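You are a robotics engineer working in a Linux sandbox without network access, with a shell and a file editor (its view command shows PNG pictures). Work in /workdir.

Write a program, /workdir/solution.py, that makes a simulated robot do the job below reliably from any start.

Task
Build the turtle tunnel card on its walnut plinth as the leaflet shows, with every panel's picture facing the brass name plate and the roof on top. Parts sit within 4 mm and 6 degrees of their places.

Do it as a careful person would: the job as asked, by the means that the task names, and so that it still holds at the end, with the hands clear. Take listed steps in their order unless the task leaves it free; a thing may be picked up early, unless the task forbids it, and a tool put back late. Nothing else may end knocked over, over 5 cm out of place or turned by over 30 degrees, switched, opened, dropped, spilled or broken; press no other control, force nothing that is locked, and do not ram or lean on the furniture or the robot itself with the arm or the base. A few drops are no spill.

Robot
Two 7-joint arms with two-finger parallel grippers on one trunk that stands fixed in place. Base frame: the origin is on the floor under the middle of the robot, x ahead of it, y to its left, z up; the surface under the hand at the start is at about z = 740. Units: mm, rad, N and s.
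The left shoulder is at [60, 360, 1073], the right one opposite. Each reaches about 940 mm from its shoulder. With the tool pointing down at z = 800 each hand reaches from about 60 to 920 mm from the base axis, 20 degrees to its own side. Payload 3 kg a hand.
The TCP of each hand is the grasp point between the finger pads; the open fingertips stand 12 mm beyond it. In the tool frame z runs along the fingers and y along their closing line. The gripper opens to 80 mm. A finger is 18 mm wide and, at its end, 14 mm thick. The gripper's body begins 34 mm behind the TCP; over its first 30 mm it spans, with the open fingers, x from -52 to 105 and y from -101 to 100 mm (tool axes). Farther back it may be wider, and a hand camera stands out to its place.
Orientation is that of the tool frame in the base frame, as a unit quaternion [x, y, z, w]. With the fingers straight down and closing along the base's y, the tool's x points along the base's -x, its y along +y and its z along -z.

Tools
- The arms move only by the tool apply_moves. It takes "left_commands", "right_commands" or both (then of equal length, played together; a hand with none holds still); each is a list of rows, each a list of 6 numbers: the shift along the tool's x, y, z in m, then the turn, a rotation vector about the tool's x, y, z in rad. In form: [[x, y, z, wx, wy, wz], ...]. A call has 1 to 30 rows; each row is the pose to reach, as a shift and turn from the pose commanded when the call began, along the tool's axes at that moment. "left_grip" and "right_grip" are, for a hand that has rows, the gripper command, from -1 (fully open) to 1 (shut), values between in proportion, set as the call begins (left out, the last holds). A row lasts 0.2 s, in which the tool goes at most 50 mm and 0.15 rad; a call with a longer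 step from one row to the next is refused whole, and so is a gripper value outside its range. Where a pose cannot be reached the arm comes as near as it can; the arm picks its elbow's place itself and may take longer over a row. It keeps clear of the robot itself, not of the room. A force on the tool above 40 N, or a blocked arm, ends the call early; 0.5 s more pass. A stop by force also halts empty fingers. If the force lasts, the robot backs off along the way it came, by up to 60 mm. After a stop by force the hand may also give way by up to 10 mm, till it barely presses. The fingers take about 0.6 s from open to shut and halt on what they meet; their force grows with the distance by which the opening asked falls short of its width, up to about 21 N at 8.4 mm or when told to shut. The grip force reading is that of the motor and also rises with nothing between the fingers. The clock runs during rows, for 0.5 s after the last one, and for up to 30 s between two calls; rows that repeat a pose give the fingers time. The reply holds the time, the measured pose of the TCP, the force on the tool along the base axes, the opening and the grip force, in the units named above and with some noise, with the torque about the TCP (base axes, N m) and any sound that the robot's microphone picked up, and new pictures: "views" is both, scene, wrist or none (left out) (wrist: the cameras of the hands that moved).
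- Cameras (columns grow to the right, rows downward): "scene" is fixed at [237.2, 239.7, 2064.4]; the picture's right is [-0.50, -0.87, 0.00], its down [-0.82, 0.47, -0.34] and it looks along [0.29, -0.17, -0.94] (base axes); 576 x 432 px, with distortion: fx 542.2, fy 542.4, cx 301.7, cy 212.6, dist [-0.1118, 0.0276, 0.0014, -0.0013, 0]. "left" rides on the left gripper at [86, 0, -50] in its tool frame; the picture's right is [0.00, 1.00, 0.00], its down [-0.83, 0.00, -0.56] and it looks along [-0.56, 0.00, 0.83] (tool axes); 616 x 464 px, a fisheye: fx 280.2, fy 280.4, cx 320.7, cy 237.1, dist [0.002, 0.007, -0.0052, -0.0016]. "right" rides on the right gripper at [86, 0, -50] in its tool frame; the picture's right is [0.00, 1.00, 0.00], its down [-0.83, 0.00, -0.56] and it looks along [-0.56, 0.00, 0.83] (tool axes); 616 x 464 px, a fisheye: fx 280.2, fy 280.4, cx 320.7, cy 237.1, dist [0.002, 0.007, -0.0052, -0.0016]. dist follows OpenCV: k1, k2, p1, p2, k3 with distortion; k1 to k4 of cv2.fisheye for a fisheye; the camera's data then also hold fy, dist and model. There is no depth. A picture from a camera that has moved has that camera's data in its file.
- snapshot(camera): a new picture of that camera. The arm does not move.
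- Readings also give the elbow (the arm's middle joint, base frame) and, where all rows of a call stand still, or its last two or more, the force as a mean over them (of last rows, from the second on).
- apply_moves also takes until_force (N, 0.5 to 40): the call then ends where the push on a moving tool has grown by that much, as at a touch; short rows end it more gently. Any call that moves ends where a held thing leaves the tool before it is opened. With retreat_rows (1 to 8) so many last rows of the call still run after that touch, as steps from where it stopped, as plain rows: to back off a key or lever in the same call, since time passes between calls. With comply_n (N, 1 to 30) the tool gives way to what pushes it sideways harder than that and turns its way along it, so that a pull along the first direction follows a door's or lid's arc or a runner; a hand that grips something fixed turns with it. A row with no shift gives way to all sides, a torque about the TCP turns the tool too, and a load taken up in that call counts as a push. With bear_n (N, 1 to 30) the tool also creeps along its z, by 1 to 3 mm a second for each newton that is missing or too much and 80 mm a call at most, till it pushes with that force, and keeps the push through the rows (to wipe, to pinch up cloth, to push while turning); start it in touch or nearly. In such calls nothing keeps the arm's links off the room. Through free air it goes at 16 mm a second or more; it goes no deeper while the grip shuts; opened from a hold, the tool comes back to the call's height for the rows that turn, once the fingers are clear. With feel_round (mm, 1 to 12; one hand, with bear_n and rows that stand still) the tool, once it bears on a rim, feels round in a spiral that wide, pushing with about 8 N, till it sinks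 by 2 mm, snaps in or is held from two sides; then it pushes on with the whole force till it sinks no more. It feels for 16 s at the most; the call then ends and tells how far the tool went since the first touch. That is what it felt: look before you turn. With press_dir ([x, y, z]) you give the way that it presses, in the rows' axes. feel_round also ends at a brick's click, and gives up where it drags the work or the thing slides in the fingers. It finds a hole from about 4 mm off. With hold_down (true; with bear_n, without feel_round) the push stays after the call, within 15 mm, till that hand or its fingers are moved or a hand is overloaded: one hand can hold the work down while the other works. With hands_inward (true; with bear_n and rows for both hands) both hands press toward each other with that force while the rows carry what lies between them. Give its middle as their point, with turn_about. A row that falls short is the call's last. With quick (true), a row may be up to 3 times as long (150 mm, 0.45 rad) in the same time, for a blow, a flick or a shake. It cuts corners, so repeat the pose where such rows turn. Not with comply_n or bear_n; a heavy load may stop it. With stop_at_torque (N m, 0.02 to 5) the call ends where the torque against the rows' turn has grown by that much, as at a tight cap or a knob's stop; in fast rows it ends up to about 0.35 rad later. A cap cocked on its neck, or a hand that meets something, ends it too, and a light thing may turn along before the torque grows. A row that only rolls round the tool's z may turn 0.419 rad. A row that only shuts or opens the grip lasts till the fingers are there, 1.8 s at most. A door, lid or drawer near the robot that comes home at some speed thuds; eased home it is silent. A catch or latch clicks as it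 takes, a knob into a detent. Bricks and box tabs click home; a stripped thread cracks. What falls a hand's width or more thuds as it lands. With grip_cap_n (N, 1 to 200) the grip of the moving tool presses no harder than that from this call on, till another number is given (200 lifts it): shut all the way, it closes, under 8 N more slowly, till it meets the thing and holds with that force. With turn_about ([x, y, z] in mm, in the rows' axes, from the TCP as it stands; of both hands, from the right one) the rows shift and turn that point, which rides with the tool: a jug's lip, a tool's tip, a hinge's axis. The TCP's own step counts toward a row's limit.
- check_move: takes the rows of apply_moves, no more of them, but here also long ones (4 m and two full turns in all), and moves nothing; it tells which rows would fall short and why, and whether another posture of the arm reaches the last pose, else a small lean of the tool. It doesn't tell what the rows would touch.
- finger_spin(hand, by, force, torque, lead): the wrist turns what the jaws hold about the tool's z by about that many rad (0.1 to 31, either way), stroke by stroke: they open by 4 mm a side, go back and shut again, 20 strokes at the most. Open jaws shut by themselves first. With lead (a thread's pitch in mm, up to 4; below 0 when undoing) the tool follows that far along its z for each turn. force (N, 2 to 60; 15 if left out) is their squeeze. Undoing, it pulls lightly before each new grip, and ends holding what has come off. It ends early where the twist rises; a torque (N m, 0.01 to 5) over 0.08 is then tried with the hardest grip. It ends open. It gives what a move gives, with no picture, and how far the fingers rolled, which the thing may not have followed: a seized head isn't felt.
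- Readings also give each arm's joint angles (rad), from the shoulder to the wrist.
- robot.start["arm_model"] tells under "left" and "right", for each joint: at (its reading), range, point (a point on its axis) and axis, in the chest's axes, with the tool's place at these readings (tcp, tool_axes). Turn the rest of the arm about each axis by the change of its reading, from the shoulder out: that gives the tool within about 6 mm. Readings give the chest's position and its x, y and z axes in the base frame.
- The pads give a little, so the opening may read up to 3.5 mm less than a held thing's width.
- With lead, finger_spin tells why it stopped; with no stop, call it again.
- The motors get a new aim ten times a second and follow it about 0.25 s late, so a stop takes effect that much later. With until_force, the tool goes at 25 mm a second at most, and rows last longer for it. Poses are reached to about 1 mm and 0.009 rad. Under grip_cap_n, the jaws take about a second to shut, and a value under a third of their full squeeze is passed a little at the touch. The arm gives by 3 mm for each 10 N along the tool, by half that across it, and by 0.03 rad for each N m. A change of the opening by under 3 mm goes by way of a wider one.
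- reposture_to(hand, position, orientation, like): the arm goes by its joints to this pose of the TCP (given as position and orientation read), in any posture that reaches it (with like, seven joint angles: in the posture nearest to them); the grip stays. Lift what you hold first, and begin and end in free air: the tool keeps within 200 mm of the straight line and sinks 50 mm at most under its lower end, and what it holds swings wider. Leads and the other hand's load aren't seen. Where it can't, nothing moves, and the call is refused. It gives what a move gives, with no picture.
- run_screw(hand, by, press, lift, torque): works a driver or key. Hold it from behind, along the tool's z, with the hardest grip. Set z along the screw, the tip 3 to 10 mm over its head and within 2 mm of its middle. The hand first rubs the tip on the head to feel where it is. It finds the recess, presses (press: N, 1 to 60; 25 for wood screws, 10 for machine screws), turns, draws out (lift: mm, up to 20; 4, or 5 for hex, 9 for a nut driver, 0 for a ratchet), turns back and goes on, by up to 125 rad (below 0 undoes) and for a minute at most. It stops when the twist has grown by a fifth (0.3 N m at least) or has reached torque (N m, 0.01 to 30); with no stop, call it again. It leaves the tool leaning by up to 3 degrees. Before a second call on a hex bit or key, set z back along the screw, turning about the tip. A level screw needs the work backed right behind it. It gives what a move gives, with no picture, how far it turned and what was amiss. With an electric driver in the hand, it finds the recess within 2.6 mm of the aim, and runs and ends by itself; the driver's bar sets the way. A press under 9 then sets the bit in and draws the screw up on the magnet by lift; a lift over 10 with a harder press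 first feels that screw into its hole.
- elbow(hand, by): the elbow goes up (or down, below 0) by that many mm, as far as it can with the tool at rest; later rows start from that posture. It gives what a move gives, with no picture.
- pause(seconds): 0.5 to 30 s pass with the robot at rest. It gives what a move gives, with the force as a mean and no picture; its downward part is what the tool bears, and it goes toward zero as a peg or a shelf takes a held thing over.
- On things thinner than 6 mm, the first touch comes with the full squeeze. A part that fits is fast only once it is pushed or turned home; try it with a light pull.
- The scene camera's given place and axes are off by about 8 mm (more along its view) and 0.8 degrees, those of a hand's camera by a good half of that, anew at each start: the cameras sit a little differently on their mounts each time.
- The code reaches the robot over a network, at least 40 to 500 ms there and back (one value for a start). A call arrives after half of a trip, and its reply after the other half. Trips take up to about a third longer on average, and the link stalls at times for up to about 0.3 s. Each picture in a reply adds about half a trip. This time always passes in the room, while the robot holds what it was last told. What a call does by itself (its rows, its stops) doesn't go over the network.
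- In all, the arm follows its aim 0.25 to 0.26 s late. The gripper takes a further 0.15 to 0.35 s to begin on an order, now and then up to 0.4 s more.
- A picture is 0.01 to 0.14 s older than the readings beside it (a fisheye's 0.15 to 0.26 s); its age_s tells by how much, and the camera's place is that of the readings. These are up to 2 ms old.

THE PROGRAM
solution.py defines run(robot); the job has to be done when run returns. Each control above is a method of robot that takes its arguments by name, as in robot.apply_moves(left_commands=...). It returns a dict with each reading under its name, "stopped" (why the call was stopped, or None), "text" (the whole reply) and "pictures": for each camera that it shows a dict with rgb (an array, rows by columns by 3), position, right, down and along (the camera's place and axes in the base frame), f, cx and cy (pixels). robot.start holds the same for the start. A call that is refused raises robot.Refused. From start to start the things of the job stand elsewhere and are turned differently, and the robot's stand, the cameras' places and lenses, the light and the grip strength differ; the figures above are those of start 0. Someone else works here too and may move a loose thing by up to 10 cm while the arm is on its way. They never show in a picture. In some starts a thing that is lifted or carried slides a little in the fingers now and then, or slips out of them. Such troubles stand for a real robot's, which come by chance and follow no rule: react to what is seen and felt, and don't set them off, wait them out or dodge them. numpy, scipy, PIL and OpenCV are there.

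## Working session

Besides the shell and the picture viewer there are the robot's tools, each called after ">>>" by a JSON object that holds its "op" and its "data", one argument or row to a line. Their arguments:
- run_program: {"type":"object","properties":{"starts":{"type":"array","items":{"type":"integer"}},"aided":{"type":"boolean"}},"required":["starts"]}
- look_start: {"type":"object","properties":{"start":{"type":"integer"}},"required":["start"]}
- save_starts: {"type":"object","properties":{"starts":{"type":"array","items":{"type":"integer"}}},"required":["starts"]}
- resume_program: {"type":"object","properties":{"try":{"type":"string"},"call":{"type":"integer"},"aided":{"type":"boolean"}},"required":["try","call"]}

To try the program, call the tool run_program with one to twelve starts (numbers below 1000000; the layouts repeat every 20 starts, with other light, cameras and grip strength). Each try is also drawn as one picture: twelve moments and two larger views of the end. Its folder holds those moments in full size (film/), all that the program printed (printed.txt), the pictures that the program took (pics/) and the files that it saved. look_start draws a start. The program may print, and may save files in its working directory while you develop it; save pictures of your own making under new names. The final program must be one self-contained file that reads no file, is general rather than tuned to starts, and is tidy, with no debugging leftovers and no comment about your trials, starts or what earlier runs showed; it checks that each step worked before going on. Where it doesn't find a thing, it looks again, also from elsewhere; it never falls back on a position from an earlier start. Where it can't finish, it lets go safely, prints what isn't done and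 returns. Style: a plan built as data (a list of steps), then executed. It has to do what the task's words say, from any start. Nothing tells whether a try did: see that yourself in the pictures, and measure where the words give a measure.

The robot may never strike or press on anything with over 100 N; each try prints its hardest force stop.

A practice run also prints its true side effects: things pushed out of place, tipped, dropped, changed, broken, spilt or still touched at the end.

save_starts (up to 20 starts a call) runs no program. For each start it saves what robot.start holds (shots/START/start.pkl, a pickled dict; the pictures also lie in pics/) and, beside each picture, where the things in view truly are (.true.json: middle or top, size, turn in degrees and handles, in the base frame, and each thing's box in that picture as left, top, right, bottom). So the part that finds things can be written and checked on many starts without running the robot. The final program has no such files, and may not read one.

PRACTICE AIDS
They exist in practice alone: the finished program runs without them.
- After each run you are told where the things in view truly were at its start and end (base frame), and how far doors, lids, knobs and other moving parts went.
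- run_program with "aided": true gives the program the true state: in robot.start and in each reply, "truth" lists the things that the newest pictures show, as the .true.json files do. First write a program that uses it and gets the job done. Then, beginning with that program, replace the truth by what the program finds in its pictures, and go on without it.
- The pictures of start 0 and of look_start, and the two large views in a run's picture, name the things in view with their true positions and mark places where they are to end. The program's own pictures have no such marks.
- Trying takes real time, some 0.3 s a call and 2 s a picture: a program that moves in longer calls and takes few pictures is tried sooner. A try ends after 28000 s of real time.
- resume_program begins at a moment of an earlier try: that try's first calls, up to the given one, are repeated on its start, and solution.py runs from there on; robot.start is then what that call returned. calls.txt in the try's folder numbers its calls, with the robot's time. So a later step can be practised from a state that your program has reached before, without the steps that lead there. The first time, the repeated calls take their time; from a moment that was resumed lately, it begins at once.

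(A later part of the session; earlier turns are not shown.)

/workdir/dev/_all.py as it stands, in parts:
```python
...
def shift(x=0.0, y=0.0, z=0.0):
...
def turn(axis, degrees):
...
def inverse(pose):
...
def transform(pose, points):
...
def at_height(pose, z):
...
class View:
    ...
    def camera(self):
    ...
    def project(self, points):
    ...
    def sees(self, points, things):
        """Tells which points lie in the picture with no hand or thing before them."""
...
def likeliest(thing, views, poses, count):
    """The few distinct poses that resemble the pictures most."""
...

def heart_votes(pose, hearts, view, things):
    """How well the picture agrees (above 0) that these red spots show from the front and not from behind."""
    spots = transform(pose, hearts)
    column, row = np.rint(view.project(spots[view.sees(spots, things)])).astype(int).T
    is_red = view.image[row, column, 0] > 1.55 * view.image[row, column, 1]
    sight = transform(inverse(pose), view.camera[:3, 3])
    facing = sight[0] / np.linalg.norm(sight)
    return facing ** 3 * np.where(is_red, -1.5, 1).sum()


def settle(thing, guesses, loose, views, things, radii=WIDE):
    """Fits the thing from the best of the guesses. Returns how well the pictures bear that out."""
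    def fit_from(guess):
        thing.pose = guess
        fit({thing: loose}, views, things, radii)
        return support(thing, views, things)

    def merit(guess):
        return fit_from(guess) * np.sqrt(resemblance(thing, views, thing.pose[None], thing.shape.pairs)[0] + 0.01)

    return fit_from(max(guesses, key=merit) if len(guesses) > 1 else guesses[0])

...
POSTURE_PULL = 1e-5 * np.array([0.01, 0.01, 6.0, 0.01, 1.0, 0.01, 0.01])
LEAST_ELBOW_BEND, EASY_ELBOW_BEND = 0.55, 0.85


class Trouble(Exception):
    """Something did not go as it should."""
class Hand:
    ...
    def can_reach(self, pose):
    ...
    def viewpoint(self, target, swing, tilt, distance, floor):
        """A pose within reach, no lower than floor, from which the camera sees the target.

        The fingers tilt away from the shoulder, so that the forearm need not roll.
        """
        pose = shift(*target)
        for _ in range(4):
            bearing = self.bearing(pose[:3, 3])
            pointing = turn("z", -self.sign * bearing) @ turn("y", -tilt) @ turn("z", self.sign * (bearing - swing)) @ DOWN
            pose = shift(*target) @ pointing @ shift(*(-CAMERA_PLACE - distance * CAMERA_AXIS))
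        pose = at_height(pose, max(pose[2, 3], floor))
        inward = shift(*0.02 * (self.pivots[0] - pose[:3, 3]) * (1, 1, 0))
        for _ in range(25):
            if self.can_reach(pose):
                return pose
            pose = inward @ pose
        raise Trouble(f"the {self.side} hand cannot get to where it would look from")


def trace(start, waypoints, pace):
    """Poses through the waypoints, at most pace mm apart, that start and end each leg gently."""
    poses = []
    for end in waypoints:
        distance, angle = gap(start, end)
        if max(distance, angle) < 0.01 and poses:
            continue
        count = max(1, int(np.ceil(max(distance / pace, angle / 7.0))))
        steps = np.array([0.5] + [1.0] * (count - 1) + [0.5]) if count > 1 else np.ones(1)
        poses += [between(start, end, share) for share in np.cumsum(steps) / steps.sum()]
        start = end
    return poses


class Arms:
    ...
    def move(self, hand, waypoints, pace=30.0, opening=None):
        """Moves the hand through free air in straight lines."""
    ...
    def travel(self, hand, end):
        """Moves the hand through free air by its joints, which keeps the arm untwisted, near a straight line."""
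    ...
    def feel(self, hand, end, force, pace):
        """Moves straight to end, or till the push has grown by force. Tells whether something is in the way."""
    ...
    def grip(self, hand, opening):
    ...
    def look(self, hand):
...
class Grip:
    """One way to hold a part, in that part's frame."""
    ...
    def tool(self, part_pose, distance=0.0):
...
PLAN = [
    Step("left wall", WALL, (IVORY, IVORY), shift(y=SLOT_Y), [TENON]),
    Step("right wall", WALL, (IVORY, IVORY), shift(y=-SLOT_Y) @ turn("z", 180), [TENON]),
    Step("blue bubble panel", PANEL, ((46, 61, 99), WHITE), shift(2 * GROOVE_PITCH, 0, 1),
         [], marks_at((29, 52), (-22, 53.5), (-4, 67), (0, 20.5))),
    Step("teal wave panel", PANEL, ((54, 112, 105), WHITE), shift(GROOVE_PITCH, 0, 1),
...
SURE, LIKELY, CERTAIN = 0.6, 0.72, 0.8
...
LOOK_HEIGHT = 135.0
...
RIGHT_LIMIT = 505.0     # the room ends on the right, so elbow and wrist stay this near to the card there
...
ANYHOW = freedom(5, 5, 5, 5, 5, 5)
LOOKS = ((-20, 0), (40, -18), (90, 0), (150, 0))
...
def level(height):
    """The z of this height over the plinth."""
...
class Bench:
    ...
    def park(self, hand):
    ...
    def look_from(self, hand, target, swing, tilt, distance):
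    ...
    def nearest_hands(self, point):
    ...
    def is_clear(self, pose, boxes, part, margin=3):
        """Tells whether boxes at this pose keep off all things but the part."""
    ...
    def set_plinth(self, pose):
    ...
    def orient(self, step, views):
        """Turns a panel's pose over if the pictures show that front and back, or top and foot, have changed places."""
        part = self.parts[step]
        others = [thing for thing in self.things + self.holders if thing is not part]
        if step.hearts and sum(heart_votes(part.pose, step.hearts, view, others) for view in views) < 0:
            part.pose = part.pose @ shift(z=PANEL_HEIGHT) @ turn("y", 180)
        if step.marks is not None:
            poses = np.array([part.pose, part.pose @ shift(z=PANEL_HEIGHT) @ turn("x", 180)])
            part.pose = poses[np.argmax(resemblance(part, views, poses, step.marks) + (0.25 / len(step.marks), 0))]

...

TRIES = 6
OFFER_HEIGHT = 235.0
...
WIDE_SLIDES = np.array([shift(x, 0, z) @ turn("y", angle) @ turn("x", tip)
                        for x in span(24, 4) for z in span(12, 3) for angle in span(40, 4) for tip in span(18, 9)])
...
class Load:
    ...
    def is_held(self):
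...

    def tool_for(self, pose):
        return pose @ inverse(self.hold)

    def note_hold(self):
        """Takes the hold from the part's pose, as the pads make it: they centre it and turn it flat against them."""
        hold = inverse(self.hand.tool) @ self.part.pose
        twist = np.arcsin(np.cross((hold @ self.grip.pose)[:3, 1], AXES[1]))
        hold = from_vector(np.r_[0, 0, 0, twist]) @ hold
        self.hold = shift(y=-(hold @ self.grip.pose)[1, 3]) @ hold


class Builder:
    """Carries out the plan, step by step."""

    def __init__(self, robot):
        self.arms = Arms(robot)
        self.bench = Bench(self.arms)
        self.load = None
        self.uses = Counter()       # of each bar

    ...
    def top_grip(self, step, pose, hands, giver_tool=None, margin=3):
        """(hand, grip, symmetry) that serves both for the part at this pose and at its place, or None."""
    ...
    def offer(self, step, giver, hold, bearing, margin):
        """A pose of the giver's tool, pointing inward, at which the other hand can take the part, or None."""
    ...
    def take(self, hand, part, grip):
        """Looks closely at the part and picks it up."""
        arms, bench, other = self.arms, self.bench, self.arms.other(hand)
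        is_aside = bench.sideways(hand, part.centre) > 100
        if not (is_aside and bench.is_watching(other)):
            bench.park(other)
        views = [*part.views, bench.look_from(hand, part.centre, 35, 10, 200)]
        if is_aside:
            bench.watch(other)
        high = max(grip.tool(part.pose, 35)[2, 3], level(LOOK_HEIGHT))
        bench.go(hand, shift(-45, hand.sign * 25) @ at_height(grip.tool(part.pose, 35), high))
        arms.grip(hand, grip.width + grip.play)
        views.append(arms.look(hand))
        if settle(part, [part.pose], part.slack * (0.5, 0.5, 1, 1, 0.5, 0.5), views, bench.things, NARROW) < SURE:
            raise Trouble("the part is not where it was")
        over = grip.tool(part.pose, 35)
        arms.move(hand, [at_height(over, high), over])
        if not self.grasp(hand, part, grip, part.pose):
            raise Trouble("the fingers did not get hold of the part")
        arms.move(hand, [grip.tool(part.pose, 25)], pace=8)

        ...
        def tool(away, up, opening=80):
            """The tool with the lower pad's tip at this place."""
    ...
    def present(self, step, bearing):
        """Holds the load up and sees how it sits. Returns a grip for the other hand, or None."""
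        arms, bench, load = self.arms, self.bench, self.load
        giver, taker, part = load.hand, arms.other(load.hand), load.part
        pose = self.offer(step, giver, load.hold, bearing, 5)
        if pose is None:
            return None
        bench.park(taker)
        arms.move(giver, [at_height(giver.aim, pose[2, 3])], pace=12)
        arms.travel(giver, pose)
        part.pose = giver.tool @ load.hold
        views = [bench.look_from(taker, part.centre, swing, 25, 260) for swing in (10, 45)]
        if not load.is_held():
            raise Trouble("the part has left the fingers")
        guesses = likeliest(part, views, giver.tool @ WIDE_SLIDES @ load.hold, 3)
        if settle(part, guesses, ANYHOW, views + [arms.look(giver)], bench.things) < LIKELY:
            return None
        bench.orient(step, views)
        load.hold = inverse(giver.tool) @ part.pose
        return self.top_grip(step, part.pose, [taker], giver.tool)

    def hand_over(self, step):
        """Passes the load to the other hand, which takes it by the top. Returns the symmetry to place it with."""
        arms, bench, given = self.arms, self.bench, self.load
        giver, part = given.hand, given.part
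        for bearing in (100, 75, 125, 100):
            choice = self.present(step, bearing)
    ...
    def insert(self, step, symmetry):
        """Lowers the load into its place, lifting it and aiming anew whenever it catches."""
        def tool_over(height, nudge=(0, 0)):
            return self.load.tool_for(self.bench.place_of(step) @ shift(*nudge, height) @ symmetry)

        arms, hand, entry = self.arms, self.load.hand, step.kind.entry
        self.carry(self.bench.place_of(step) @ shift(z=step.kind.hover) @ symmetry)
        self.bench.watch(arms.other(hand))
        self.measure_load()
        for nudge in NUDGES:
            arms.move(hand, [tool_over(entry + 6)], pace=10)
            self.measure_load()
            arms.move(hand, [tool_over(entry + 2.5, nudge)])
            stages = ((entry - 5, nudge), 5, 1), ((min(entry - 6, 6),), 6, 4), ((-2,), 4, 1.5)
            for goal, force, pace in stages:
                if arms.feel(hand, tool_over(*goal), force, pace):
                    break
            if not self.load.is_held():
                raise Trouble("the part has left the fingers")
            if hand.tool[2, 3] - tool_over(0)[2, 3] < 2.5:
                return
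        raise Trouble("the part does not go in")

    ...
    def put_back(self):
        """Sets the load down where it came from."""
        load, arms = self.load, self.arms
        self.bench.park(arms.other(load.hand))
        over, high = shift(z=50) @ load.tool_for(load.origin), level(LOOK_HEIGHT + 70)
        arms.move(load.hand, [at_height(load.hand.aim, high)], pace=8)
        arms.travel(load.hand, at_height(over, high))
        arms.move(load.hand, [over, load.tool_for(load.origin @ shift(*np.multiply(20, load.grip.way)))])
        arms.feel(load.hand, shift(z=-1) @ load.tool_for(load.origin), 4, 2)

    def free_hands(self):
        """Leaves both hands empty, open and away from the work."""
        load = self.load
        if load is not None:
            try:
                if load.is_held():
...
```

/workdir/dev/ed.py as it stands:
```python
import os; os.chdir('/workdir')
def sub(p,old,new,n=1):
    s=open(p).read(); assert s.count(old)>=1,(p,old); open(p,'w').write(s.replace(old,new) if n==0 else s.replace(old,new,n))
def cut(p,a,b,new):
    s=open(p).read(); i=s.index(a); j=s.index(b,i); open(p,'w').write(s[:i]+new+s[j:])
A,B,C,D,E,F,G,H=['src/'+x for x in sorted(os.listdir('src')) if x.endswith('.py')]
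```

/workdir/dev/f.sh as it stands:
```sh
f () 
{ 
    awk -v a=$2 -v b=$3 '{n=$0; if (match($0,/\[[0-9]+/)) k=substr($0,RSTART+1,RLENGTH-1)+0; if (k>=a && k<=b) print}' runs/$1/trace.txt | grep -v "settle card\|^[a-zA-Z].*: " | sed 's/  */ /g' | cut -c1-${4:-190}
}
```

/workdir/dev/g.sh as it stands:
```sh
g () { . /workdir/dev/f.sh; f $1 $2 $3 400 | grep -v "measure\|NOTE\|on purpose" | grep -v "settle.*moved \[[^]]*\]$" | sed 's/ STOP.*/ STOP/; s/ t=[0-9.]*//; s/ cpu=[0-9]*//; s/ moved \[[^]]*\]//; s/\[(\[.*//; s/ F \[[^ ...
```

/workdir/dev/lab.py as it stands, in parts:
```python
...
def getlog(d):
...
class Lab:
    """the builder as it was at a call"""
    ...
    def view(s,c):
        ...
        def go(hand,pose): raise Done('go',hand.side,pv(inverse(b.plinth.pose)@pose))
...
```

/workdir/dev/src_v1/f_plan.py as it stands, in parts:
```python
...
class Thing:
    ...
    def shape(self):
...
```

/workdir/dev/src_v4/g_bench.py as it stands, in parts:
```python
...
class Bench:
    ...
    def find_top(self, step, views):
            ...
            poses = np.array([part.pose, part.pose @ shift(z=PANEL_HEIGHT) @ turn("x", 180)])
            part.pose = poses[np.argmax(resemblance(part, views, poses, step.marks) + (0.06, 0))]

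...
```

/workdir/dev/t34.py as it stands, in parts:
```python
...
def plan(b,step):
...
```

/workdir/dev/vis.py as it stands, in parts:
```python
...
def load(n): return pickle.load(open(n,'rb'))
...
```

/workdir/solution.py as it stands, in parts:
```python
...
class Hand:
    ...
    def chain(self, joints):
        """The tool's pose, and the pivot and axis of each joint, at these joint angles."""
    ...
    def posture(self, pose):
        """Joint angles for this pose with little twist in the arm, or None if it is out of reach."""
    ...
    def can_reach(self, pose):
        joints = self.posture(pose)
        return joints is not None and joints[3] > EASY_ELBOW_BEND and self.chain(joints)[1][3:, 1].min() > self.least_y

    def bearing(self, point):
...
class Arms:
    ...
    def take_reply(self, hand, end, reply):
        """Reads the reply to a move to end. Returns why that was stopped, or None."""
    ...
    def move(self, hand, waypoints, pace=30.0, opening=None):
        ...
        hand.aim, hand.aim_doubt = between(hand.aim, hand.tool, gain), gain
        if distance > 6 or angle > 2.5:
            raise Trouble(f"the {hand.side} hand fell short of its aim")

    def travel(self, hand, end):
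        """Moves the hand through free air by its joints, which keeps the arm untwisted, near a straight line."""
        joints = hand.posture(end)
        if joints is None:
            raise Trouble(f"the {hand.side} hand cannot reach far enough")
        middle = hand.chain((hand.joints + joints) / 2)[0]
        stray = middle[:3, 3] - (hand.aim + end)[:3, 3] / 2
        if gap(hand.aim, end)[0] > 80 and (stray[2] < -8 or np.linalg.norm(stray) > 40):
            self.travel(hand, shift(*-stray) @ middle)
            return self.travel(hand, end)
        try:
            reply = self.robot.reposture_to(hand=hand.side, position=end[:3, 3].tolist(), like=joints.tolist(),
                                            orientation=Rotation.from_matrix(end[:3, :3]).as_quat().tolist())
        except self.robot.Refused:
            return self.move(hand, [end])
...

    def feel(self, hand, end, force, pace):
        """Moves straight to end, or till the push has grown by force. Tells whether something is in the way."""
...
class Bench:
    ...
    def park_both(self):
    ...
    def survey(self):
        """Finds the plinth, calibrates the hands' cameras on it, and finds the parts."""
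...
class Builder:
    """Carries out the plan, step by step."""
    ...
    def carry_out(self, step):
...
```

```bash
cd /workdir/dev; cat > e71.py <<'E'
from ed import *
cut(E,'''        pose = at_height(pose, max(pose[2, 3], floor))''','''def trace''','''        return self.within_reach(at_height(pose, max(pose[2, 3], floor)))

    def within_reach(self, pose):
        """The pose, shifted toward the shoulder or away from it till the arm gets there."""
        outward = (pose[:3, 3] - self.pivots[0]) * (1, 1, 0)
        radius = np.linalg.norm(outward)
        for new_radius in np.linspace(radius, EASY_RADIUS, 30):
            shifted = shift(*(new_radius / radius - 1) * outward) @ pose
            if self.can_reach(shifted):
                return shifted
        raise Trouble(f"the {self.side} hand cannot get to where it would look from")


''')
sub(E,'LEAST_ELBOW_BEND, EASY_ELBOW_BEND = 0.55, 0.85\n','LEAST_ELBOW_BEND, EASY_ELBOW_BEND = 0.55, 0.85\nEASY_RADIUS = 470.0\n')
sub(H,'bench.go(hand, shift(-45, hand.sign * 25) @ at_height(grip.tool(part.pose, 35), high))','bench.go(hand, hand.within_reach(shift(-45, hand.sign * 25) @ at_height(grip.tool(part.pose, 35), high)))')
cut(D,'def heart_votes','def settle','''def heart_votes(pose, hearts, view, things):
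    """How well the picture agrees (above 0) that a panel's red hearts show from its front and not from behind."""
    spots = transform(pose, np.concatenate([hearts, np.multiply(hearts, (1, 1.17, 1))]))
    tones = np.log(cv2.remap(view.image, view.project(spots)[None].astype(np.float32), None, cv2.INTER_LINEAR)[0] + 4)
    on, beside = np.split(tones[:, 0] - tones[:, 1], 2)
    votes = np.where(on - beside > 0.14, -1, 1) * np.logical_and(*np.split(view.sees(spots, things), 2))
    sight = view.camera[:3, 3] - spots.mean(axis=0)
    from_behind = pose[:3, 0] @ sight / np.linalg.norm(sight)
    return from_behind * abs(from_behind) * votes.sum()


''')
sub(G,'for view in views) < 0:','for view in views) < -1:')
sub(G,'(0.25 / len(step.marks), 0)','(0.06, 0)')
sub(H,'TRIES = 6','TRIES = 8')
sub(H,'''        self.hold = shift(y=-(hold @ self.grip.pose)[1, 3]) @ hold
''','''        self.hold = shift(y=-(hold @ self.grip.pose)[1, 3]) @ hold

    def note_swing(self):
        """Tells whether a panel that was pinched across a bar has swung round flat between the pads."""
        if not self.hand.opening < 4 < self.grip.width:
            return False
        side = np.sign(transform(self.hold, self.part.shape.centre)[1])
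        hold = shift(z=4) @ turn("x", 90 * side) @ shift(z=-4) @ self.hold
        self.origin, self.hold, self.grip = self.tool_for(self.origin) @ hold, hold, Grip(inverse(hold), 2, 12)
        return True
''')
cut(H,'''        pose = self.offer(step, giver, load.hold, bearing, 5)''','''        load.hold = inverse(giver.tool)''','''        bench.park(taker)
        arms.move(giver, [at_height(giver.aim, level(OFFER_HEIGHT))], pace=12)
        load.check()
        load.note_swing()
        pose = self.offer(step, giver, load.hold, bearing, 5)
        if pose is None:
            return None
        arms.travel(giver, pose)
        part.pose = giver.tool @ load.hold
        views = [bench.look_from(taker, part.centre, swing, 25, 260) for swing in (10, 45)]
        load.check()
        if load.note_swing():
            return None
        guesses = likeliest(part, views, giver.tool @ WIDE_SLIDES @ load.hold, 3)
        views.append(arms.look(giver))
        if settle(part, guesses, ANYHOW, views, bench.things) < LIKELY:
            return None
        bench.orient(step, views)
''')
sub(H,'''    def tool_for(self, pose):''','''    def check(self):
        if not self.is_held():
            raise Trouble("the part has left the fingers")

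    def tool_for(self, pose):''')
sub(H,'''        if not load.is_held():
            raise Trouble("the part has left the fingers")
        axes''','''        load.check()
        axes''')
sub(H,'''            if not self.load.is_held():
                raise Trouble("the part has left the fingers")
''','''            self.load.check()
''')
cut(H,'''        over, high = shift(z=50)''','''    def free_hands''','''        down, high = shift(z=-1) @ load.tool_for(load.origin), level(LOOK_HEIGHT + 70)
        over = down @ shift(z=-20)
        arms.move(load.hand, [at_height(load.hand.aim, high)], pace=8)
        arms.travel(load.hand, at_height(over, high))
        if not arms.feel(load.hand, over, 4, 5):
            arms.feel(load.hand, down, 4, 2)

''')
E
python e71.py; cat > t63.py <<'E'
from lab import *
import json
L=Lab('068_start32',602); b,B=L.b,L.B; step=PLAN[7]; part=b.parts[step]; rng=np.random.default_rng(0); pl0=b.plinth.pose; hs=[h.pose for h in b.holders]
for px,py,rx,ry in ((637,30,483,-250),(637,80,458,-32),(637,130,464,61),(737,-70,590,-342),(637,-20,512,-202),(687,130,541,-117),(637,-20,483,-300),(637,130,483,-150)):
    T=shift(px,py,pl0[2,3])@inverse(pl0); b.set_plinth(T@pl0); b.board.pose=b.plinth.pose
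    for h,p in zip(b.holders,hs): h.pose=T@p
    for h in b.hands: h.least_y=min(py-RIGHT_LIMIT,h.pivots[0,1]-20)
    res=Counter()
    for a in range(90,300,30):
      for yaw in range(0,180,30):
        part.pose=shift(rx+100*np.cos(np.radians(a)),ry+100*np.sin(np.radians(a)),740)@turn('z',yaw)
        if not b.is_clear(part.pose,part.shape.boxes,part,0): continue
        ch=B.top_grip(step,part.pose,b.nearest_hands(part.centre))
        if ch is None: res['none']+=1; print(' none',part.pose[:2,3],yaw); continue
        h,g,_=ch
        try:
            h.viewpoint(part.centre,35,10,200,level(135)); h.within_reach(shift(-45,h.sign*25)@at_height(g.tool(part.pose),level(135)))
            [b.nearest_hands(part.centre)[0].viewpoint(part.centre,s,t,240,level(135)) for s,t in LOOKS]; res[h.side,g.width]+=1
        except Trouble: res['view']+=1
    print(px,py,rx,ry,dict(res))
E
timeout 500 python t63.py
```

```text
637 30 483 -250 {('right', 13): 42}
637 80 458 -32 {('right', 13): 42}
637 130 464 61 {('left', 13): 12, ('right', 13): 30}
737 -70 590 -342 {('right', 13): 42}
637 -20 512 -202 {('right', 13): 41, ('right', 48): 1}
687 130 541 -117 {('right', 13): 42}
637 -20 483 -300 {('right', 13): 42}
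637 130 483 -150 {('right', 13): 42}
```

```bash
cd /workdir/dev; python - <<'E'
from ed import *
sub(H,'''        over = down @ shift(z=-20)
''','''        over = load.tool_for(load.origin @ shift(*np.multiply(20, load.grip.way)))
''')
sub(H,'''        self.origin, self.hold, self.grip = self.tool_for(self.origin) @ hold, hold, Grip(inverse(hold), 2, 12)
''','''        self.origin, self.hold = self.tool_for(self.origin) @ hold, hold
        self.grip = Grip(inverse(hold), 2, 12, way=tuple(-hold[2, :3]))
''')
E
cat > calls.py <<'E'
from lab import *
log=getlog(sys.argv[1])
for i in range(int(sys.argv[2]),int(sys.argv[3])+1):
    n,kw,r=log[i]
    if n=='snapshot': continue
    sd='left' if 'left_commands' in kw or kw.get('hand')=='left' else 'right'
    z=Rotation.from_quat(r[sd+'_orientation']).as_matrix()
    print(i,n[:5],sd[0],np.array(r[sd+'_position']).round(),'z',z[:,2].round(1),'x',z[:,0].round(1),'w',r[sd+'_gripper_width'],'j',np.array(r[sd+'_joint angles']).round(1),(r.get('stopped') or '')[:70])
E
timeout 100 python calls.py 068_start31 356 380; timeout 100 python calls.py 068_start33 621 647
```

```text
357 repos l [486. 213. 910.] z [ 0.2 -0.1 -1. ] x [-0.8  0.6 -0.2] w 80.0 j [ 0.4 -0.  -0.1  2.7 -0.   0.3 -0.3] 
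359 apply r [ 480. -339. 1019.] z [-0.  0. -1.] x [-1.  0.  0.] w 80.2 j [ 0.  -0.3  0.   2.6  0.   0.9  0. ] 
360 repos r [ 507. -205.  985.] z [ 0.3  0.1 -0.9] x [-0.8 -0.5 -0.3] w 80.2 j [ 0.3 -0.2  0.   2.7 -0.   0.3 -0.2] 
361 repos r [535. -70. 952.] z [ 0.5  0.3 -0.8] x [-0.3 -0.8 -0.5] w 80.2 j [ 0.5  0.1  0.   2.6  0.  -0.3 -0.6] 
362 repos l [448. 178. 909.] z [ 0.   0.3 -0.9] x [-0.  -0.9 -0.3] w 80.0 j [ 2.1  0.4 -1.5  2.5  0.1  0.8  1.9] 
363 apply l [449. 177. 909.] z [ 0.   0.3 -0.9] x [-0.1 -0.9 -0.3] w 27.5 j [ 2.1  0.4 -1.5  2.5  0.1  0.8  1.9] 
365 apply l [494. 152. 792.] z [ 0.   0.3 -0.9] x [-0.1 -0.9 -0.3] w 27.5 j [ 1.6  0.8 -0.9  2.3  0.5  0.6  1.7] 
366 apply l [494. 162. 766.] z [ 0.   0.3 -0.9] x [-0.  -0.9 -0.3] w 27.5 j [ 1.5  0.8 -0.9  2.3  0.6  0.6  1.7] stopped in row 9 (left hand): the force on the tool changed by as much
367 apply l [494. 162. 766.] z [ 0.   0.3 -0.9] x [-0.1 -0.9 -0.3] w 18.0 j [ 1.5  0.8 -0.9  2.3  0.6  0.6  1.7] 
368 apply l [494. 156. 782.] z [ 0.   0.3 -0.9] x [-0.1 -0.9 -0.3] w 18.0 j [ 1.5  0.8 -0.9  2.3  0.6  0.6  1.7] 
369 repos r [ 507. -206.  985.] z [ 0.3  0.1 -0.9] x [-0.8 -0.5 -0.3] w 80.2 j [ 0.4 -0.2 -0.   2.7 -0.1  0.3 -0.2] 
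370 repos r [ 480. -340. 1019.] z [-0.  0. -1.] x [-1. -0.  0.] w 80.2 j [ 0.1 -0.3 -0.   2.6 -0.   0.9  0.1] 
371 apply l [ 493.  156. 1009.] z [ 0.   0.3 -0.9] x [-0.1 -0.9 -0.3] w 18.0 j [ 2.2  0.5 -1.7  2.3  0.2  1.1  1.8] 
372 apply l [ 526.  103. 1008.] z [-0.4 -0.5 -0.7] x [-0.9  0.5  0.1] w 18.0 j [ 2.4 -0.3 -2.1  2.1  0.5  1.2 -0.4] 
373 apply l [ 559.   49. 1008.] z [-0.4 -0.9 -0. ] x [ 0.9 -0.4  0. ] w 18.0 j [ 2.2 -1.3 -1.8  2.1  0.4  0.9 -3.5] 
374 repos r [ 422.  -12. 1106.] z [ 0.3  0.3 -0.9] x [-0.9 -0.1 -0.4] w 80.2 j [ 0.7 -0.4  0.   2.5  0.   0.6  0.6] 
376 repos r [ 437.  -41. 1102.] z [ 0.3  0.3 -0.9] x [-0.6 -0.6 -0.4] w 80.2 j [ 0.7 -0.4 -0.   2.5 -0.   0.5 -0.1] 
379 repos r [ 515.   45. 1082.] z [ 0.2 -0.  -1. ] x [ 1.  -0.2  0.2] w 80.2 j [ 0.8  0.1 -0.   2.  -0.2  0.9 -2.1] 
380 apply r [ 516.   46. 1048.] z [ 0.2 -0.  -1. ] x [ 1.  -0.2  0.2] w 24.4 j [ 0.8  0.1 -0.   2.  -0.2  0.8 -2.1] 
621 apply r [683. -48. 787.] z [-0.3 -0.  -0.9] x [ 0.9 -0.  -0.3] w 19.3 j [ 0.4  1.   0.   1.1  0.1  1.3 -2.8] 
622 repos l [502. 356. 988.] z [ 0.3  0.  -0.9] x [-0.8  0.5 -0.3] w 79.7 j [ 0.  -0.3 -0.   2.8 -0.   0.3 -0.5] 
623 repos l [ 480.  500. 1020.] z [ 0. -0. -1.] x [-1. -0. -0.] w 79.7 j [-0.3 -0.2 -0.   2.5  0.   0.9 -0.3] 
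624 apply r [ 683.  -48. 1009.] z [-0.3 -0.  -0.9] x [ 0.9 -0.  -0.3] w 19.6 j [ 0.4  0.8  0.1  1.   0.1  1.7 -2.7] 
625 repos r [ 652.   -8. 1010.] z [-0.5  0.3 -0.8] x [ 0.8 -0.1 -0.5] w 19.2 j [ 0.3  0.8  0.1  1.1  0.4  1.6 -2.6] 
626 repos r [ 622.   31. 1009.] z [-0.5  0.6 -0.6] x [ 0.7 -0.1 -0.7] w 19.2 j [ 0.3  0.7  0.1  1.4  0.8  1.5 -2.5] 
627 repos r [ 560.  110. 1009.] z [-0.2  1.  -0.2] x [ 0.  -0.2 -1. ] w 19.2 j [ 0.4  0.5  0.1  1.9  1.6  1.2 -2.3] 
628 repos l [ 440.  325. 1076.] z [ 0.2 -0.  -1. ] x [-1.   0.1 -0.2] w 79.7 j [ 0.1 -0.6  0.   2.7  0.   0.8  0. ] 
629 repos l [ 401.  151. 1132.] z [ 0.4 -0.2 -0.9] x [-0.9  0.1 -0.4] w 79.7 j [ 0.5 -0.7  0.   2.7  0.   0.7  0.4] 
631 repos l [ 415.  179. 1132.] z [ 0.4 -0.2 -0.9] x [-0.6  0.7 -0.4] w 79.7 j [ 0.5 -0.7  0.   2.7 -0.   0.7 -0.3] 
634 repos l [ 480.  501. 1019.] z [ 0. -0. -1.] x [-1. -0. -0.] w 79.7 j [-0.3 -0.2  0.   2.5  0.   0.9 -0.3] 
635 apply r [ 560.  110. 1009.] z [-0.2  1.  -0.2] x [ 0.  -0.2 -1. ] w 19.2 j [ 0.4  0.5  0.1  1.9  1.6  1.1 -2.3] 
636 apply r [ 560.  110. 1008.] z [-0.5  0.9 -0.1] x [-0.   0.1  1. ] w 19.2 j [0.4 0.7 0.1 1.6 1.4 1.6 0.9] 
637 repos l [ 479.  173. 1134.] z [ 0.4 -0.2 -0.9] x [-0.9  0.1 -0.4] w 79.7 j [ 0.4 -0.5  0.   2.6  0.   0.7  0.2] 
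639 repos l [ 493.  201. 1136.] z [ 0.4 -0.1 -0.9] x [-0.6  0.7 -0.4] w 79.7 j [ 0.4 -0.5 -0.   2.6 -0.   0.7 -0.4] 
642 repos l [ 480.  500. 1019.] z [ 0. -0. -1.] x [-1.  0. -0.] w 79.7 j [-0.3 -0.2 -0.   2.5  0.   0.9 -0.3] 
643 apply r [ 560.  110. 1009.] z [-0.5  0.9 -0.1] x [-0.   0.1  1. ] w 19.2 j [0.4 0.7 0.1 1.6 1.4 1.6 0.9] 
644 apply r [ 560.  110. 1009.] z [-0.4  0.9  0.2] x [0.9 0.4 0.3] w 19.2 j [0.3 0.7 0.2 1.6 1.6 1.6 2.1] 
645 apply r [ 563.  111. 1009.] z [-0.5  0.9  0.2] x [0.9 0.4 0.3] w 19.2 j [0.3 0.7 0.2 1.6 1.6 1.6 2.1] 
646 apply r [ 563.  111. 1009.] z [-0.5  0.9  0.2] x [0.9 0.4 0.3] w 23.1 j [0.3 0.7 0.2 1.6 1.6 1.6 2.1] 
647 apply r [ 561.  111. 1014.] z [-0.5  0.9  0.2] x [0.9 0.4 0.3] w 23.1 j [0.3 0.7 0.2 1.6 1.6 1.6 2.1] 
```

```bash
cd /workdir/dev; cat > e72.py <<'E'
from ed import *
sub(E,'''        return joints is not None and joints[3] > EASY_ELBOW_BEND and self.chain(joints)[1][3:, 1].min() > self.least_y
''','''        return (joints is not None and joints[3] > EASY_ELBOW_BEND and abs(joints[2]) < MOST_TWIST
                and self.chain(joints)[1][3:, 1].min() > self.least_y)
''')
sub(E,'EASY_RADIUS = 470.0\n','MOST_TWIST = 0.6\nEASY_RADIUS = 470.0\n')
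sub(E,'''        if distance > 6 or angle > 2.5:
            raise Trouble(f"the {hand.side} hand fell short of its aim")
''','''        if distance > 6 or angle > 2.5:
            self.reposture(hand, hand.tool, hand.joints)    # gives up the aim that is out of reach
            raise Trouble(f"the {hand.side} hand fell short of its aim")

    def reposture(self, hand, end, joints):
        """Takes the arm by its joints to this pose and posture. Tells whether it found a way."""
        try:
            reply = self.robot.reposture_to(hand=hand.side, position=end[:3, 3].tolist(), like=joints.tolist(),
                                            orientation=Rotation.from_matrix(end[:3, :3]).as_quat().tolist())
        except self.robot.Refused:
            return False
        hand.aim_doubt = 0.3
        stopped = self.take_reply(hand, end, reply)
        if stopped:
            raise Trouble(f"a move was stopped: {stopped}")
        return True
''')
cut(E,'''            return self.travel(hand, end)
        try:''','''    def feel''','''            self.travel(hand, end)
        elif not self.reposture(hand, end, joints):
            self.move(hand, [shift(*-stray) @ middle, end])

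''')
E
python e72.py; cd /workdir; { cat src/*.py dev/rec.py dev/inject.py; cat <<'E'
SEED=2; RANGE=(-0.5,0.8); WHICH=lambda r:['wall']
def _bld(s,plan):
    s.bench.survey()
    for step in plan[:2]: s.carry_out(step)
    s.bench.park_both()
Builder.build=_bld
E
} > solution.py; python -c "import solution"; cd dev; timeout 500 python t63.py
```

```text
637 30 483 -250 {('right', 13): 42}
637 80 458 -32 {('right', 13): 42}
637 130 464 61 {('left', 13): 12, ('right', 13): 30}
737 -70 590 -342 {('right', 13): 42}
637 -20 512 -202 {('right', 13): 41, ('right', 48): 1}
687 130 541 -117 {('right', 13): 42}
637 -20 483 -300 {('right', 13): 42}
637 130 483 -150 {('right', 13): 42}
```

>>> {"op": "run_program", "data": {
  "starts": [34,35,36,37],
  "aided": true
}}

```text
start 34: the program ran to its end; ended at 340 s after 179 calls; force stops 0; side effects: none; picture: runs/069_start34/film.png
truly, at the start (base frame, mm): grooved side wall middle [722.0, 104.0, 805.0], turned -90.0 degrees; grooved side wall middle [722.0, -144.0, 805.0], turned 90.0 degrees; cream window panel middle [769.0, -252.0, 791.0], turned -90.0 degrees; pink coral panel middle [590.0, 212.0, 791.0], turned -90.0 degrees; green turtle panel middle [770.0, 212.0, 791.0], turned -90.0 degrees; teal wave panel middle [700.0, -252.0, 791.0], turned -90.0 degrees; blue bubble panel middle [680.0, 212.0, 791.0], turned -90.0 degrees; walnut roof middle [564.0, -213.0, 764.0], turned -21.0 degrees; walnut plinth middle [679.0, -20.0, 763.0], turned -90.0 degrees; tunnel card board middle [677.0, -20.0, 752.0], turned -90.0 degrees
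truly, at the end (base frame, mm): grooved side wall middle [687.0, 37.0, 813.0], turned -90.0 degrees; grooved side wall middle [687.0, -76.0, 813.0], turned 90.0 degrees; cream window panel middle [769.0, -252.0, 791.0], turned -90.0 degrees; pink coral panel middle [590.0, 212.0, 791.0], turned -90.0 degrees; green turtle panel middle [770.0, 212.0, 791.0], turned -90.0 degrees; teal wave panel middle [700.0, -252.0, 791.0], turned -90.0 degrees; blue bubble panel middle [680.0, 212.0, 791.0], turned -90.0 degrees; walnut roof middle [564.0, -213.0, 764.0], turned -21.0 degrees
SAY drop left  u=-0.50 [49] [([722.0, 104.0, 805.0], -91.0, 0), ([722.0, -144.0, 805.0], 90.0, 0)]
SAY drop right u=-0.10 [126] [([687.0, 37.0, 813.0], -90.0, 0), ([722.0, -144.0, 805.0], 89.0, 0)]

start 35: the program ran to its end; ended at 562 s after 223 calls; force stops 0; side effects: none; picture: runs/069_start35/film.png
truly, at the start (base frame, mm): grooved side wall middle [772.0, 54.0, 805.0], turned -90.0 degrees; grooved side wall middle [772.0, -194.0, 805.0], turned 90.0 degrees; cream window panel middle [820.0, -302.0, 791.0], turned -90.0 degrees; pink coral panel middle [639.0, 162.0, 791.0], turned -90.0 degrees; green turtle panel middle [820.0, 162.0, 791.0], turned -90.0 degrees; teal wave panel middle [750.0, -302.0, 791.0], turned -90.0 degrees; blue bubble panel middle [730.0, 162.0, 791.0], turned -90.0 degrees; walnut roof middle [590.0, -342.0, 763.0], turned -57.0 degrees; walnut plinth middle [730.0, -70.0, 763.0], turned -90.0 degrees; tunnel card board middle [727.0, -70.0, 752.0], turned -90.0 degrees
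truly, at the end (base frame, mm): grooved side wall middle [737.0, -14.0, 813.0], turned -90.0 degrees; grooved side wall middle [765.0, -127.0, 781.0], turned -124.0 degrees; cream window panel middle [820.0, -302.0, 791.0], turned -90.0 degrees; pink coral panel middle [639.0, 162.0, 791.0], turned -90.0 degrees; green turtle panel middle [820.0, 162.0, 791.0], turned -90.0 degrees; teal wave panel middle [750.0, -302.0, 791.0], turned -90.0 degrees; blue bubble panel middle [730.0, 162.0, 791.0], turned -90.0 degrees; walnut roof middle [590.0, -342.0, 763.0], turned -57.0 degrees
SAY drop left  u=-0.20 [50] [([772.0, 55.0, 805.0], -90.0, 0), ([772.0, -194.0, 805.0], 90.0, 0)]
SAY drop right u=0.32 [122] [([737.0, -14.0, 813.0], -90.0, 0), ([765.0, -127.0, 781.0], -124.0, 90)]
[177] TROUBLE the part is not to be seen
[219] TROUBLE the part is not to be seen
[223] TROUBLE the right wall could not be placed
Stopped, as the right wall could not be placed. Not in place: right wall, blue bubble pane

start 36: the program ran to its end; ended at 384 s after 195 calls; force stops 0; side effects: none; picture: runs/069_start36/film.png
truly, at the start (base frame, mm): grooved side wall middle [722.0, 104.0, 805.0], turned -90.0 degrees; grooved side wall middle [722.0, -144.0, 805.0], turned 90.0 degrees; cream window panel middle [769.0, -252.0, 791.0], turned -90.0 degrees; pink coral panel middle [590.0, 212.0, 791.0], turned -90.0 degrees; green turtle panel middle [770.0, 212.0, 791.0], turned -90.0 degrees; teal wave panel middle [700.0, -252.0, 791.0], turned -90.0 degrees; blue bubble panel middle [680.0, 212.0, 791.0], turned -90.0 degrees; walnut roof middle [587.0, -310.0, 764.0], turned -161.0 degrees; walnut plinth middle [679.0, -20.0, 763.0], turned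 -90.0 degrees; tunnel card board middle [677.0, -20.0, 752.0], turned -90.0 degrees
truly, at the end (base frame, mm): grooved side wall middle [687.0, 36.0, 813.0], turned -90.0 degrees; grooved side wall middle [687.0, -77.0, 813.0], turned 90.0 degrees; cream window panel middle [769.0, -252.0, 791.0], turned -90.0 degrees; pink coral panel middle [590.0, 212.0, 791.0], turned -90.0 degrees; green turtle panel middle [770.0, 212.0, 791.0], turned -90.0 degrees; teal wave panel middle [700.0, -252.0, 791.0], turned -90.0 degrees; blue bubble panel middle [680.0, 212.0, 791.0], turned -90.0 degrees; walnut roof middle [587.0, -310.0, 764.0], turned -161.0 degrees
SAY drop left  u=0.32 [50] [([718.0, 96.0, 819.0], -90.0, 0), ([722.0, -144.0, 805.0], 90.0, 0)]
SAY drop right u=0.33 [140] [([687.0, 36.0, 813.0], -90.0, 0), ([711.0, -119.0, 805.0], 90.0, 0)]

start 37: the program ran to its end; ended at 422 s after 241 calls; force stops 0; side effects: none; picture: runs/069_start37/film.png
truly, at the start (base frame, mm): grooved side wall middle [672.0, 154.0, 805.0], turned -90.0 degrees; grooved side wall middle [672.0, -94.0, 805.0], turned 90.0 degrees; cream window panel middle [720.0, -202.0, 791.0], turned -90.0 degrees; pink coral panel middle [539.0, 262.0, 791.0], turned -90.0 degrees; green turtle panel middle [720.0, 262.0, 791.0], turned -90.0 degrees; teal wave panel middle [650.0, -202.0, 791.0], turned -90.0 degrees; blue bubble panel middle [630.0, 262.0, 791.0], turned -90.0 degrees; walnut roof middle [581.0, -211.0, 764.0], turned 87.0 degrees; walnut plinth middle [629.0, 30.0, 763.0], turned -90.0 degrees; tunnel card board middle [627.0, 30.0, 752.0], turned -90.0 degrees; tunnel card leaflet middle [892.0, 30.0, 873.0], turned -90.0 degrees
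truly, at the end (base frame, mm): grooved side wall middle [636.0, 87.0, 813.0], turned -90.0 degrees; grooved side wall middle [636.0, -27.0, 813.0], turned 90.0 degrees; cream window panel middle [720.0, -202.0, 791.0], turned -90.0 degrees; pink coral panel middle [539.0, 262.0, 791.0], turned -90.0 degrees; green turtle panel middle [720.0, 262.0, 791.0], turned -90.0 degrees; teal wave panel middle [650.0, -202.0, 791.0], turned -90.0 degrees; blue bubble panel middle [630.0, 262.0, 791.0], turned -90.0 degrees; walnut roof middle [581.0, -211.0, 764.0], turned 87.0 degrees
SAY drop left  u=-0.34 [50] [([672.0, 154.0, 805.0], -90.0, 0), ([672.0, -94.0, 805.0], 90.0, 0)]
SAY drop right u=0.48 [120] [([637.0, 87.0, 813.0], -90.0, 0), ([666.0, -27.0, 781.0], 154.0, 90)]
[175] TROUBLE refused reposture_to right it found no way there; nothing moved
[176] TROUBLE refused reposture_to right it found no way there; nothing moved
[176] TROUBLE the right hand fell short of its aim
```

```bash
cd /workdir; . dev/g.sh; g 069_start35 122 177; echo; g 069_start37 120 241; cd dev; timeout 100 python calls.py 069_start37 160 200; timeout 200 python lab.py 069_start35 138p 142p 146p
```

```text
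SAY drop right u=0.32 [122] 
 [146] settle right wall [ 86.09 38.62 -10.52 -15.09 -2.45 142.78] sup 0.36 col 0.32 c [818.5 -41.09 803.08] 
 [146] settle right wall [ 85.9 38.74 3.75 -13.43 2.47 148.46] sup 0.30 col 0.40 c [816.97 -38.67 817.65] 
 [146] settle right wall [ 59.06 -170.46 -19.55 -9.34 -0.38 126.94] sup 0.26 col 0.34 c [ 791.43 -244.87 794.97] 
 [146] settle right wall [ 4.06 46.38 14.14 -19.65 -0.39 -178.8 ] sup 0.44 col 0.39 c [742.13 -37.59 826.8 ] 
 [146] settle right wall [ 4.23 -19.94 83.53 94.66 -1.28 -177.03] sup 0.53 col 0.38 c [739.56 -49.33 854.25] 
 [146] settle right wall [ -6.48 -35.86 124.43 112.01 2.91 162.2 ] sup 0.39 col 0.34 c [743.4 -70.1 883.14] 
 [156] settle right wall [ 68.39 151.58 -5.61 10.42 -2.23 -115.93] sup 0.22 col 0.27 c [799.92 86.04 808.73] 
 [156] settle right wall [ 82.37 149.3 10.45 -14.13 1.91 -144.91] sup 0.19 col 0.27 c [824.55 70.16 824.24] 
 [156] settle right wall [ 72.16 148.71 -9.41 8.04 0.48 -116.59] sup 0.19 col 0.28 c [804.4 80.78 805.24] 
 [156] settle right wall [ 85.77 134.49 9.85 -10.9 2.98 -145.07] sup 0.20 col 0.29 c [826.01 56.75 824.11] 
 [156] settle right wall [ -16.78 145.33 129.85 -114.71 2. -137.21] sup 0.20 col 0.44 c [746.47 48.21 886.77] 
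 [156] settle right wall [ 28.04 173.89 112.76 -97.36 1.67 -169.98] sup 0.21 col 0.32 c [772.78 63.69 881.56] 
 [166] settle right wall [ 63.69 -241.26 -9.55 8.17 -3.75 -118.96] sup 0.24 col 0.32 c [ 797.41 -306.31 805.01] 
 [166] settle right wall [ 53.39 -270.69 18.27 84.1 44.25 179.35] sup 0.55 col 0.36 c [ 788.44 -300.07 795.34] 
 [166] settle right wall [ 44.78 -225.07 -19.99 1.9 -2.34 -144.15] sup 0.30 col 0.36 c [ 782.87 -293.18 795.01] 
 [166] settle right wall [ 62.24 -197.16 14.37 93.52 5.33 -153.94] sup 0.35 col 0.31 c [ 782. -230.49 785.93] 
 [166] settle right wall [ 42.83 -129.61 98.74 -50.1 2.52 169.31] sup 0.33 col 0.33 c [ 773.38 -230.49 899.08] 
 [166] settle right wall [ 40.77 -90.89 103.63 -63.17 -1.78 -172.33] sup 0.33 col 0.37 c [ 783.75 -197.26 896.18] 
 [177] settle right wall [ 53.52 83.05 -9.04 1.89 0.55 -100.35] sup 0.24 col 0.36 c [789.63 12.71 805.99] 
 [177] settle right wall [ 19.22 40.98 6.49 -20.42 -2.73 128.5 ] sup 0.16 col 0.30 c [746.68 -39.55 818.92] 
 [177] settle right wall [ 32.65 89.72 -20.26 -9.47 -11. -113.17] sup 0.21 col 0.24 c [779.41 23.96 793.49] 
 [177] settle right wall [ 18.21 1.14 14.55 50.74 2.69 -164.68] sup 0.26 col 0.24 c [746.16 -38.76 814.52] 
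 [177] settle right wall [ 68.48 83.45 120.51 93.87 45.98 -86.35] sup 0.27 col 0.37 c [765.04 12.65 892.64] 
 [177] settle right wall [ 84.02 22.68 101.76 92.28 1.15 -148.8 ] sup 0.26 col 0.29 c [800.34 -12.45 874.18] 
 [177] TROUBLE the part is not to be seen

SAY drop right u=0.48 [120] 
 [145] settle right wall [ 68.64 47.9 -8.82 0.53 -0.59 161.24] sup 0.30 col 0.23 c [705.92 79.19 806.66] 
 [145] settle right wall [ 68.3 66.25 -1.56 -14.58 -5.5 162.4 ] sup 0.32 col 0.25 c [705.55 86.34 812.41] 
 [145] settle right wall [ 119.48 -166.61 -17.66 75.54 -13.38 -165.56] sup 0.36 col 0.28 c [748.98 -96.43 766.79] 
 [145] settle right wall [ 28.4 -95.52 5.45 90.43 0.48 179.75] sup 0.87 col 0.53 c [665.54 -23.53 779.63] 
 [145] plausible True [105, 89, 106, 107]
== right wall [145] right [ -0. 4. -11.03 -0. 89.57 -90. ] 8
 [150] settle right wall [ 28.76 -95.68 5.41 90.26 0.58 179.71] sup 0.86 col 0.52 c [665.94 -23.69 779.7 ] 
 [152] right at [665.3 -76.5 784.4] w 68.2 
 [153] right at [664.9 -75.7 783.7] w 59.5 
 [163] settle right wall [ -76.48 -18.38 244.77 0.32 -0.2 -159.31] sup 0.93 col 0.56 c [ 560.47 12.7 1060.25] 
 [166] left at [ 560.2 13.1 1088.9] w 36.2 
 [167] left at [ 560.2 13.2 1088.9] w 11.8 
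 [175] TROUBLE refused reposture_to right it found no way there; nothing moved
 [176] TROUBLE refused reposture_to right it found no way there; nothing moved
 [176] TROUBLE the right hand fell short of its aim
 [181] left at [672. -92.6 855.7] w 11.8 
 [182] left at [671.6 -92.8 836.4] w 11.8 
 [203] plausible True [357, 147, 133, 142]
== right wall [203] right [ 0. 0. 70. 180. 0. 0.] 24
 [213] right at [671.2 -92.6 836.4] w 36.2 
 [214] right at [671. -93.1 836.5] w 11.6 
 [223] right at [636.8 -26.2 859.1] w 11.6 STOP
 [228] right at [636. -26.5 854.3] w 11.6 
 [229] right at [635.6 -26.6 850.5] w 11.6 
 [230] right at [635.7 -26.6 844.3] w 11.6 STOP
161 repos l [ 463.   93. 1186.] z [ 0.4 -0.2 -0.9] x [-0.6  0.7 -0.4] w 79.6 j [ 0.6 -0.5  0.   2.4  0.   0.8 -0.2] 
164 repos l [ 560.   14. 1159.] z [-0. -0. -1.] x [-0.9 -0.4  0. ] w 79.6 j [0.6 0.1 0.  1.7 0.  1.3 1. ] 
165 apply l [ 560.   14. 1124.] z [-0. -0. -1.] x [-0.9 -0.4  0. ] w 36.2 j [0.6 0.2 0.  1.7 0.  1.3 1. ] 
166 apply l [ 560.   13. 1089.] z [-0. -0. -1.] x [-0.9 -0.4  0. ] w 36.2 j [0.6 0.2 0.  1.8 0.  1.2 1. ] 
167 apply l [ 560.   13. 1089.] z [-0. -0. -1.] x [-0.9 -0.4  0. ] w 11.8 j [ 0.6  0.2  0.   1.8 -0.   1.2  1. ] 
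168 apply r [ 560.   11. 1009.] z [-0.3  0.9  0. ] x [-0.  0. -1.] w 68.3 j [ 0.2  0.5  0.1  1.9  1.5  1.6 -2.4] 
169 apply r [ 584.  -55. 1008.] z [-0.3  0.9  0. ] x [-0.  0. -1.] w 68.3 j [ 0.1  0.5  0.1  1.9  1.4  1.7 -2.4] 
170 repos r [ 532. -197. 1014.] z [-0.4  0.6 -0.7] x [-0.7 -0.7 -0.2] w 68.3 j [ 0.1  0.1 -0.   2.1  0.7  1.4 -1.1] 
171 repos r [ 480. -339. 1019.] z [-0. -0. -1.] x [-1.  0.  0.] w 68.3 j [ 0.  -0.3  0.   2.6  0.   0.9  0. ] 
172 repos l [636. -25. 973.] z [-0. -0. -1.] x [-1. -0.  0.] w 11.8 j [ 0.6  0.5 -0.   1.6  0.   1.   0.6] 
173 apply l [637. -25. 884.] z [-0. -0. -1.] x [-1. -0.  0.] w 11.8 j [ 0.6  0.7 -0.   1.6  0.   0.9  0.6] 
174 apply r [ 480. -339. 1019.] z [-0. -0. -1.] x [-1. -0.  0.] w 80.1 j [ 0.  -0.3  0.   2.6  0.   0.9  0. ] 
175 repos r [ 506. -205.  986.] z [ 0.3  0.1 -0.9] x [-0.8 -0.5 -0.3] w 80.1 j [ 0.3 -0.2  0.   2.7 -0.   0.3 -0.2] 
176 apply r [528. -92. 956.] z [ 0.5  0.3 -0.8] x [-0.4 -0.8 -0.5] w 80.1 j [ 0.6  0.1 -0.1  2.6 -0.  -0.2 -0.5] 
177 repos r [ 504. -215.  987.] z [ 0.3  0.1 -0.9] x [-0.8 -0.5 -0.3] w 80.1 j [ 0.3 -0.2 -0.   2.7 -0.   0.4 -0.2] 
178 repos r [ 480. -340. 1019.] z [ 0.  0. -1.] x [-1. -0. -0.] w 80.1 j [ 0.  -0.3  0.   2.6  0.   0.9  0. ] 
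179 apply l [637. -24. 978.] z [-0. -0. -1.] x [-1. -0.  0.] w 11.8 j [ 0.6  0.5 -0.   1.6  0.   1.1  0.6] 
180 repos l [672. -93. 978.] z [-0. -0. -1.] x [-1. -0.  0.] w 11.8 j [ 0.6  0.8  0.   1.1 -0.   1.2  0.6] 
181 apply l [672. -93. 856.] z [-0.  0. -1.] x [-1. -0. -0.] w 11.8 j [ 0.6  0.9  0.   1.2 -0.   1.   0.6] 
182 apply l [672. -93. 836.] z [ 0.  0. -1.] x [-1.  0. -0.] w 11.8 j [ 0.6  1.   0.   1.2 -0.   1.   0.6] 
183 apply l [672. -93. 836.] z [ 0.  0. -1.] x [-1.  0. -0.] w 15.9 j [ 0.6  1.   0.   1.2 -0.   1.   0.6] 
184 apply l [672. -93. 866.] z [ 0.  0. -1.] x [-1.  0. -0.] w 15.9 j [ 0.6  0.9  0.   1.2 -0.   1.   0.6] 
185 apply l [633. -93. 928.] z [ 0.  0. -1.] x [-1.  0. -0.] w 39.9 j [ 0.7  0.7  0.   1.4 -0.   1.   0.7] 
186 repos l [556. 154. 974.] z [ 0. -0. -1.] x [-1. -0. -0.] w 39.9 j [ 0.4  0.1 -0.   2.2  0.   0.8  0.4] 
187 repos l [ 480.  401. 1019.] z [ 0.  0. -1.] x [-1.  0. -0.] w 39.9 j [-0.1 -0.3 -0.   2.6 -0.   0.9 -0.1] 
188 apply l [ 480.  401. 1019.] z [ 0.  0. -1.] x [-1.  0. -0.] w 79.7 j [-0.1 -0.3 -0.   2.6 -0.   0.9 -0.1] 
189 apply r [ 480. -340. 1018.] z [ 0.  0. -1.] x [-1. -0. -0.] w 80.1 j [ 0.  -0.3  0.   2.6  0.   0.9  0. ] 
190 repos l [573.  75. 909.] z [ 0.2 -0.1 -1. ] x [-0.7  0.6 -0.3] w 79.7 j [ 0.5  0.3  0.   2.3  0.   0.3 -0.2] 
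192 repos l [ 480.  401. 1019.] z [ 0. -0. -1.] x [-1.  0. -0.] w 79.7 j [-0.1 -0.3 -0.   2.6  0.   0.9 -0.1] 
193 repos r [ 528. -178.  964.] z [ 0.1  0.  -1. ] x [-0.9 -0.3 -0.1] w 80.1 j [ 0.3 -0.   0.   2.4 -0.   0.6  0. ] 
194 repos r [575. -17. 909.] z [ 0.2  0.1 -1. ] x [-0.7 -0.6 -0.3] w 80.1 j [ 0.6  0.3 -0.   2.2  0.   0.4 -0.1] 
196 repos r [626. -77. 923.] z [-0.  0. -1.] x [-0.9  0.3  0. ] w 80.1 j [ 0.5  0.4 -0.   1.9  0.   0.8  0.8] 
198 repos r [ 680. -106.  930.] z [-0.3 -0.1 -1. ] x [-0.7 -0.6  0.3] w 80.1 j [ 0.4  0.7  0.   1.3 -0.   1.4 -0.3] 
200 repos r [ 672. -142.  923.] z [-0.  0. -1.] x [-0. -1.  0.] w 80.1 j [ 0.3  0.5  0.   1.8 -0.   0.9 -1.2] 
```

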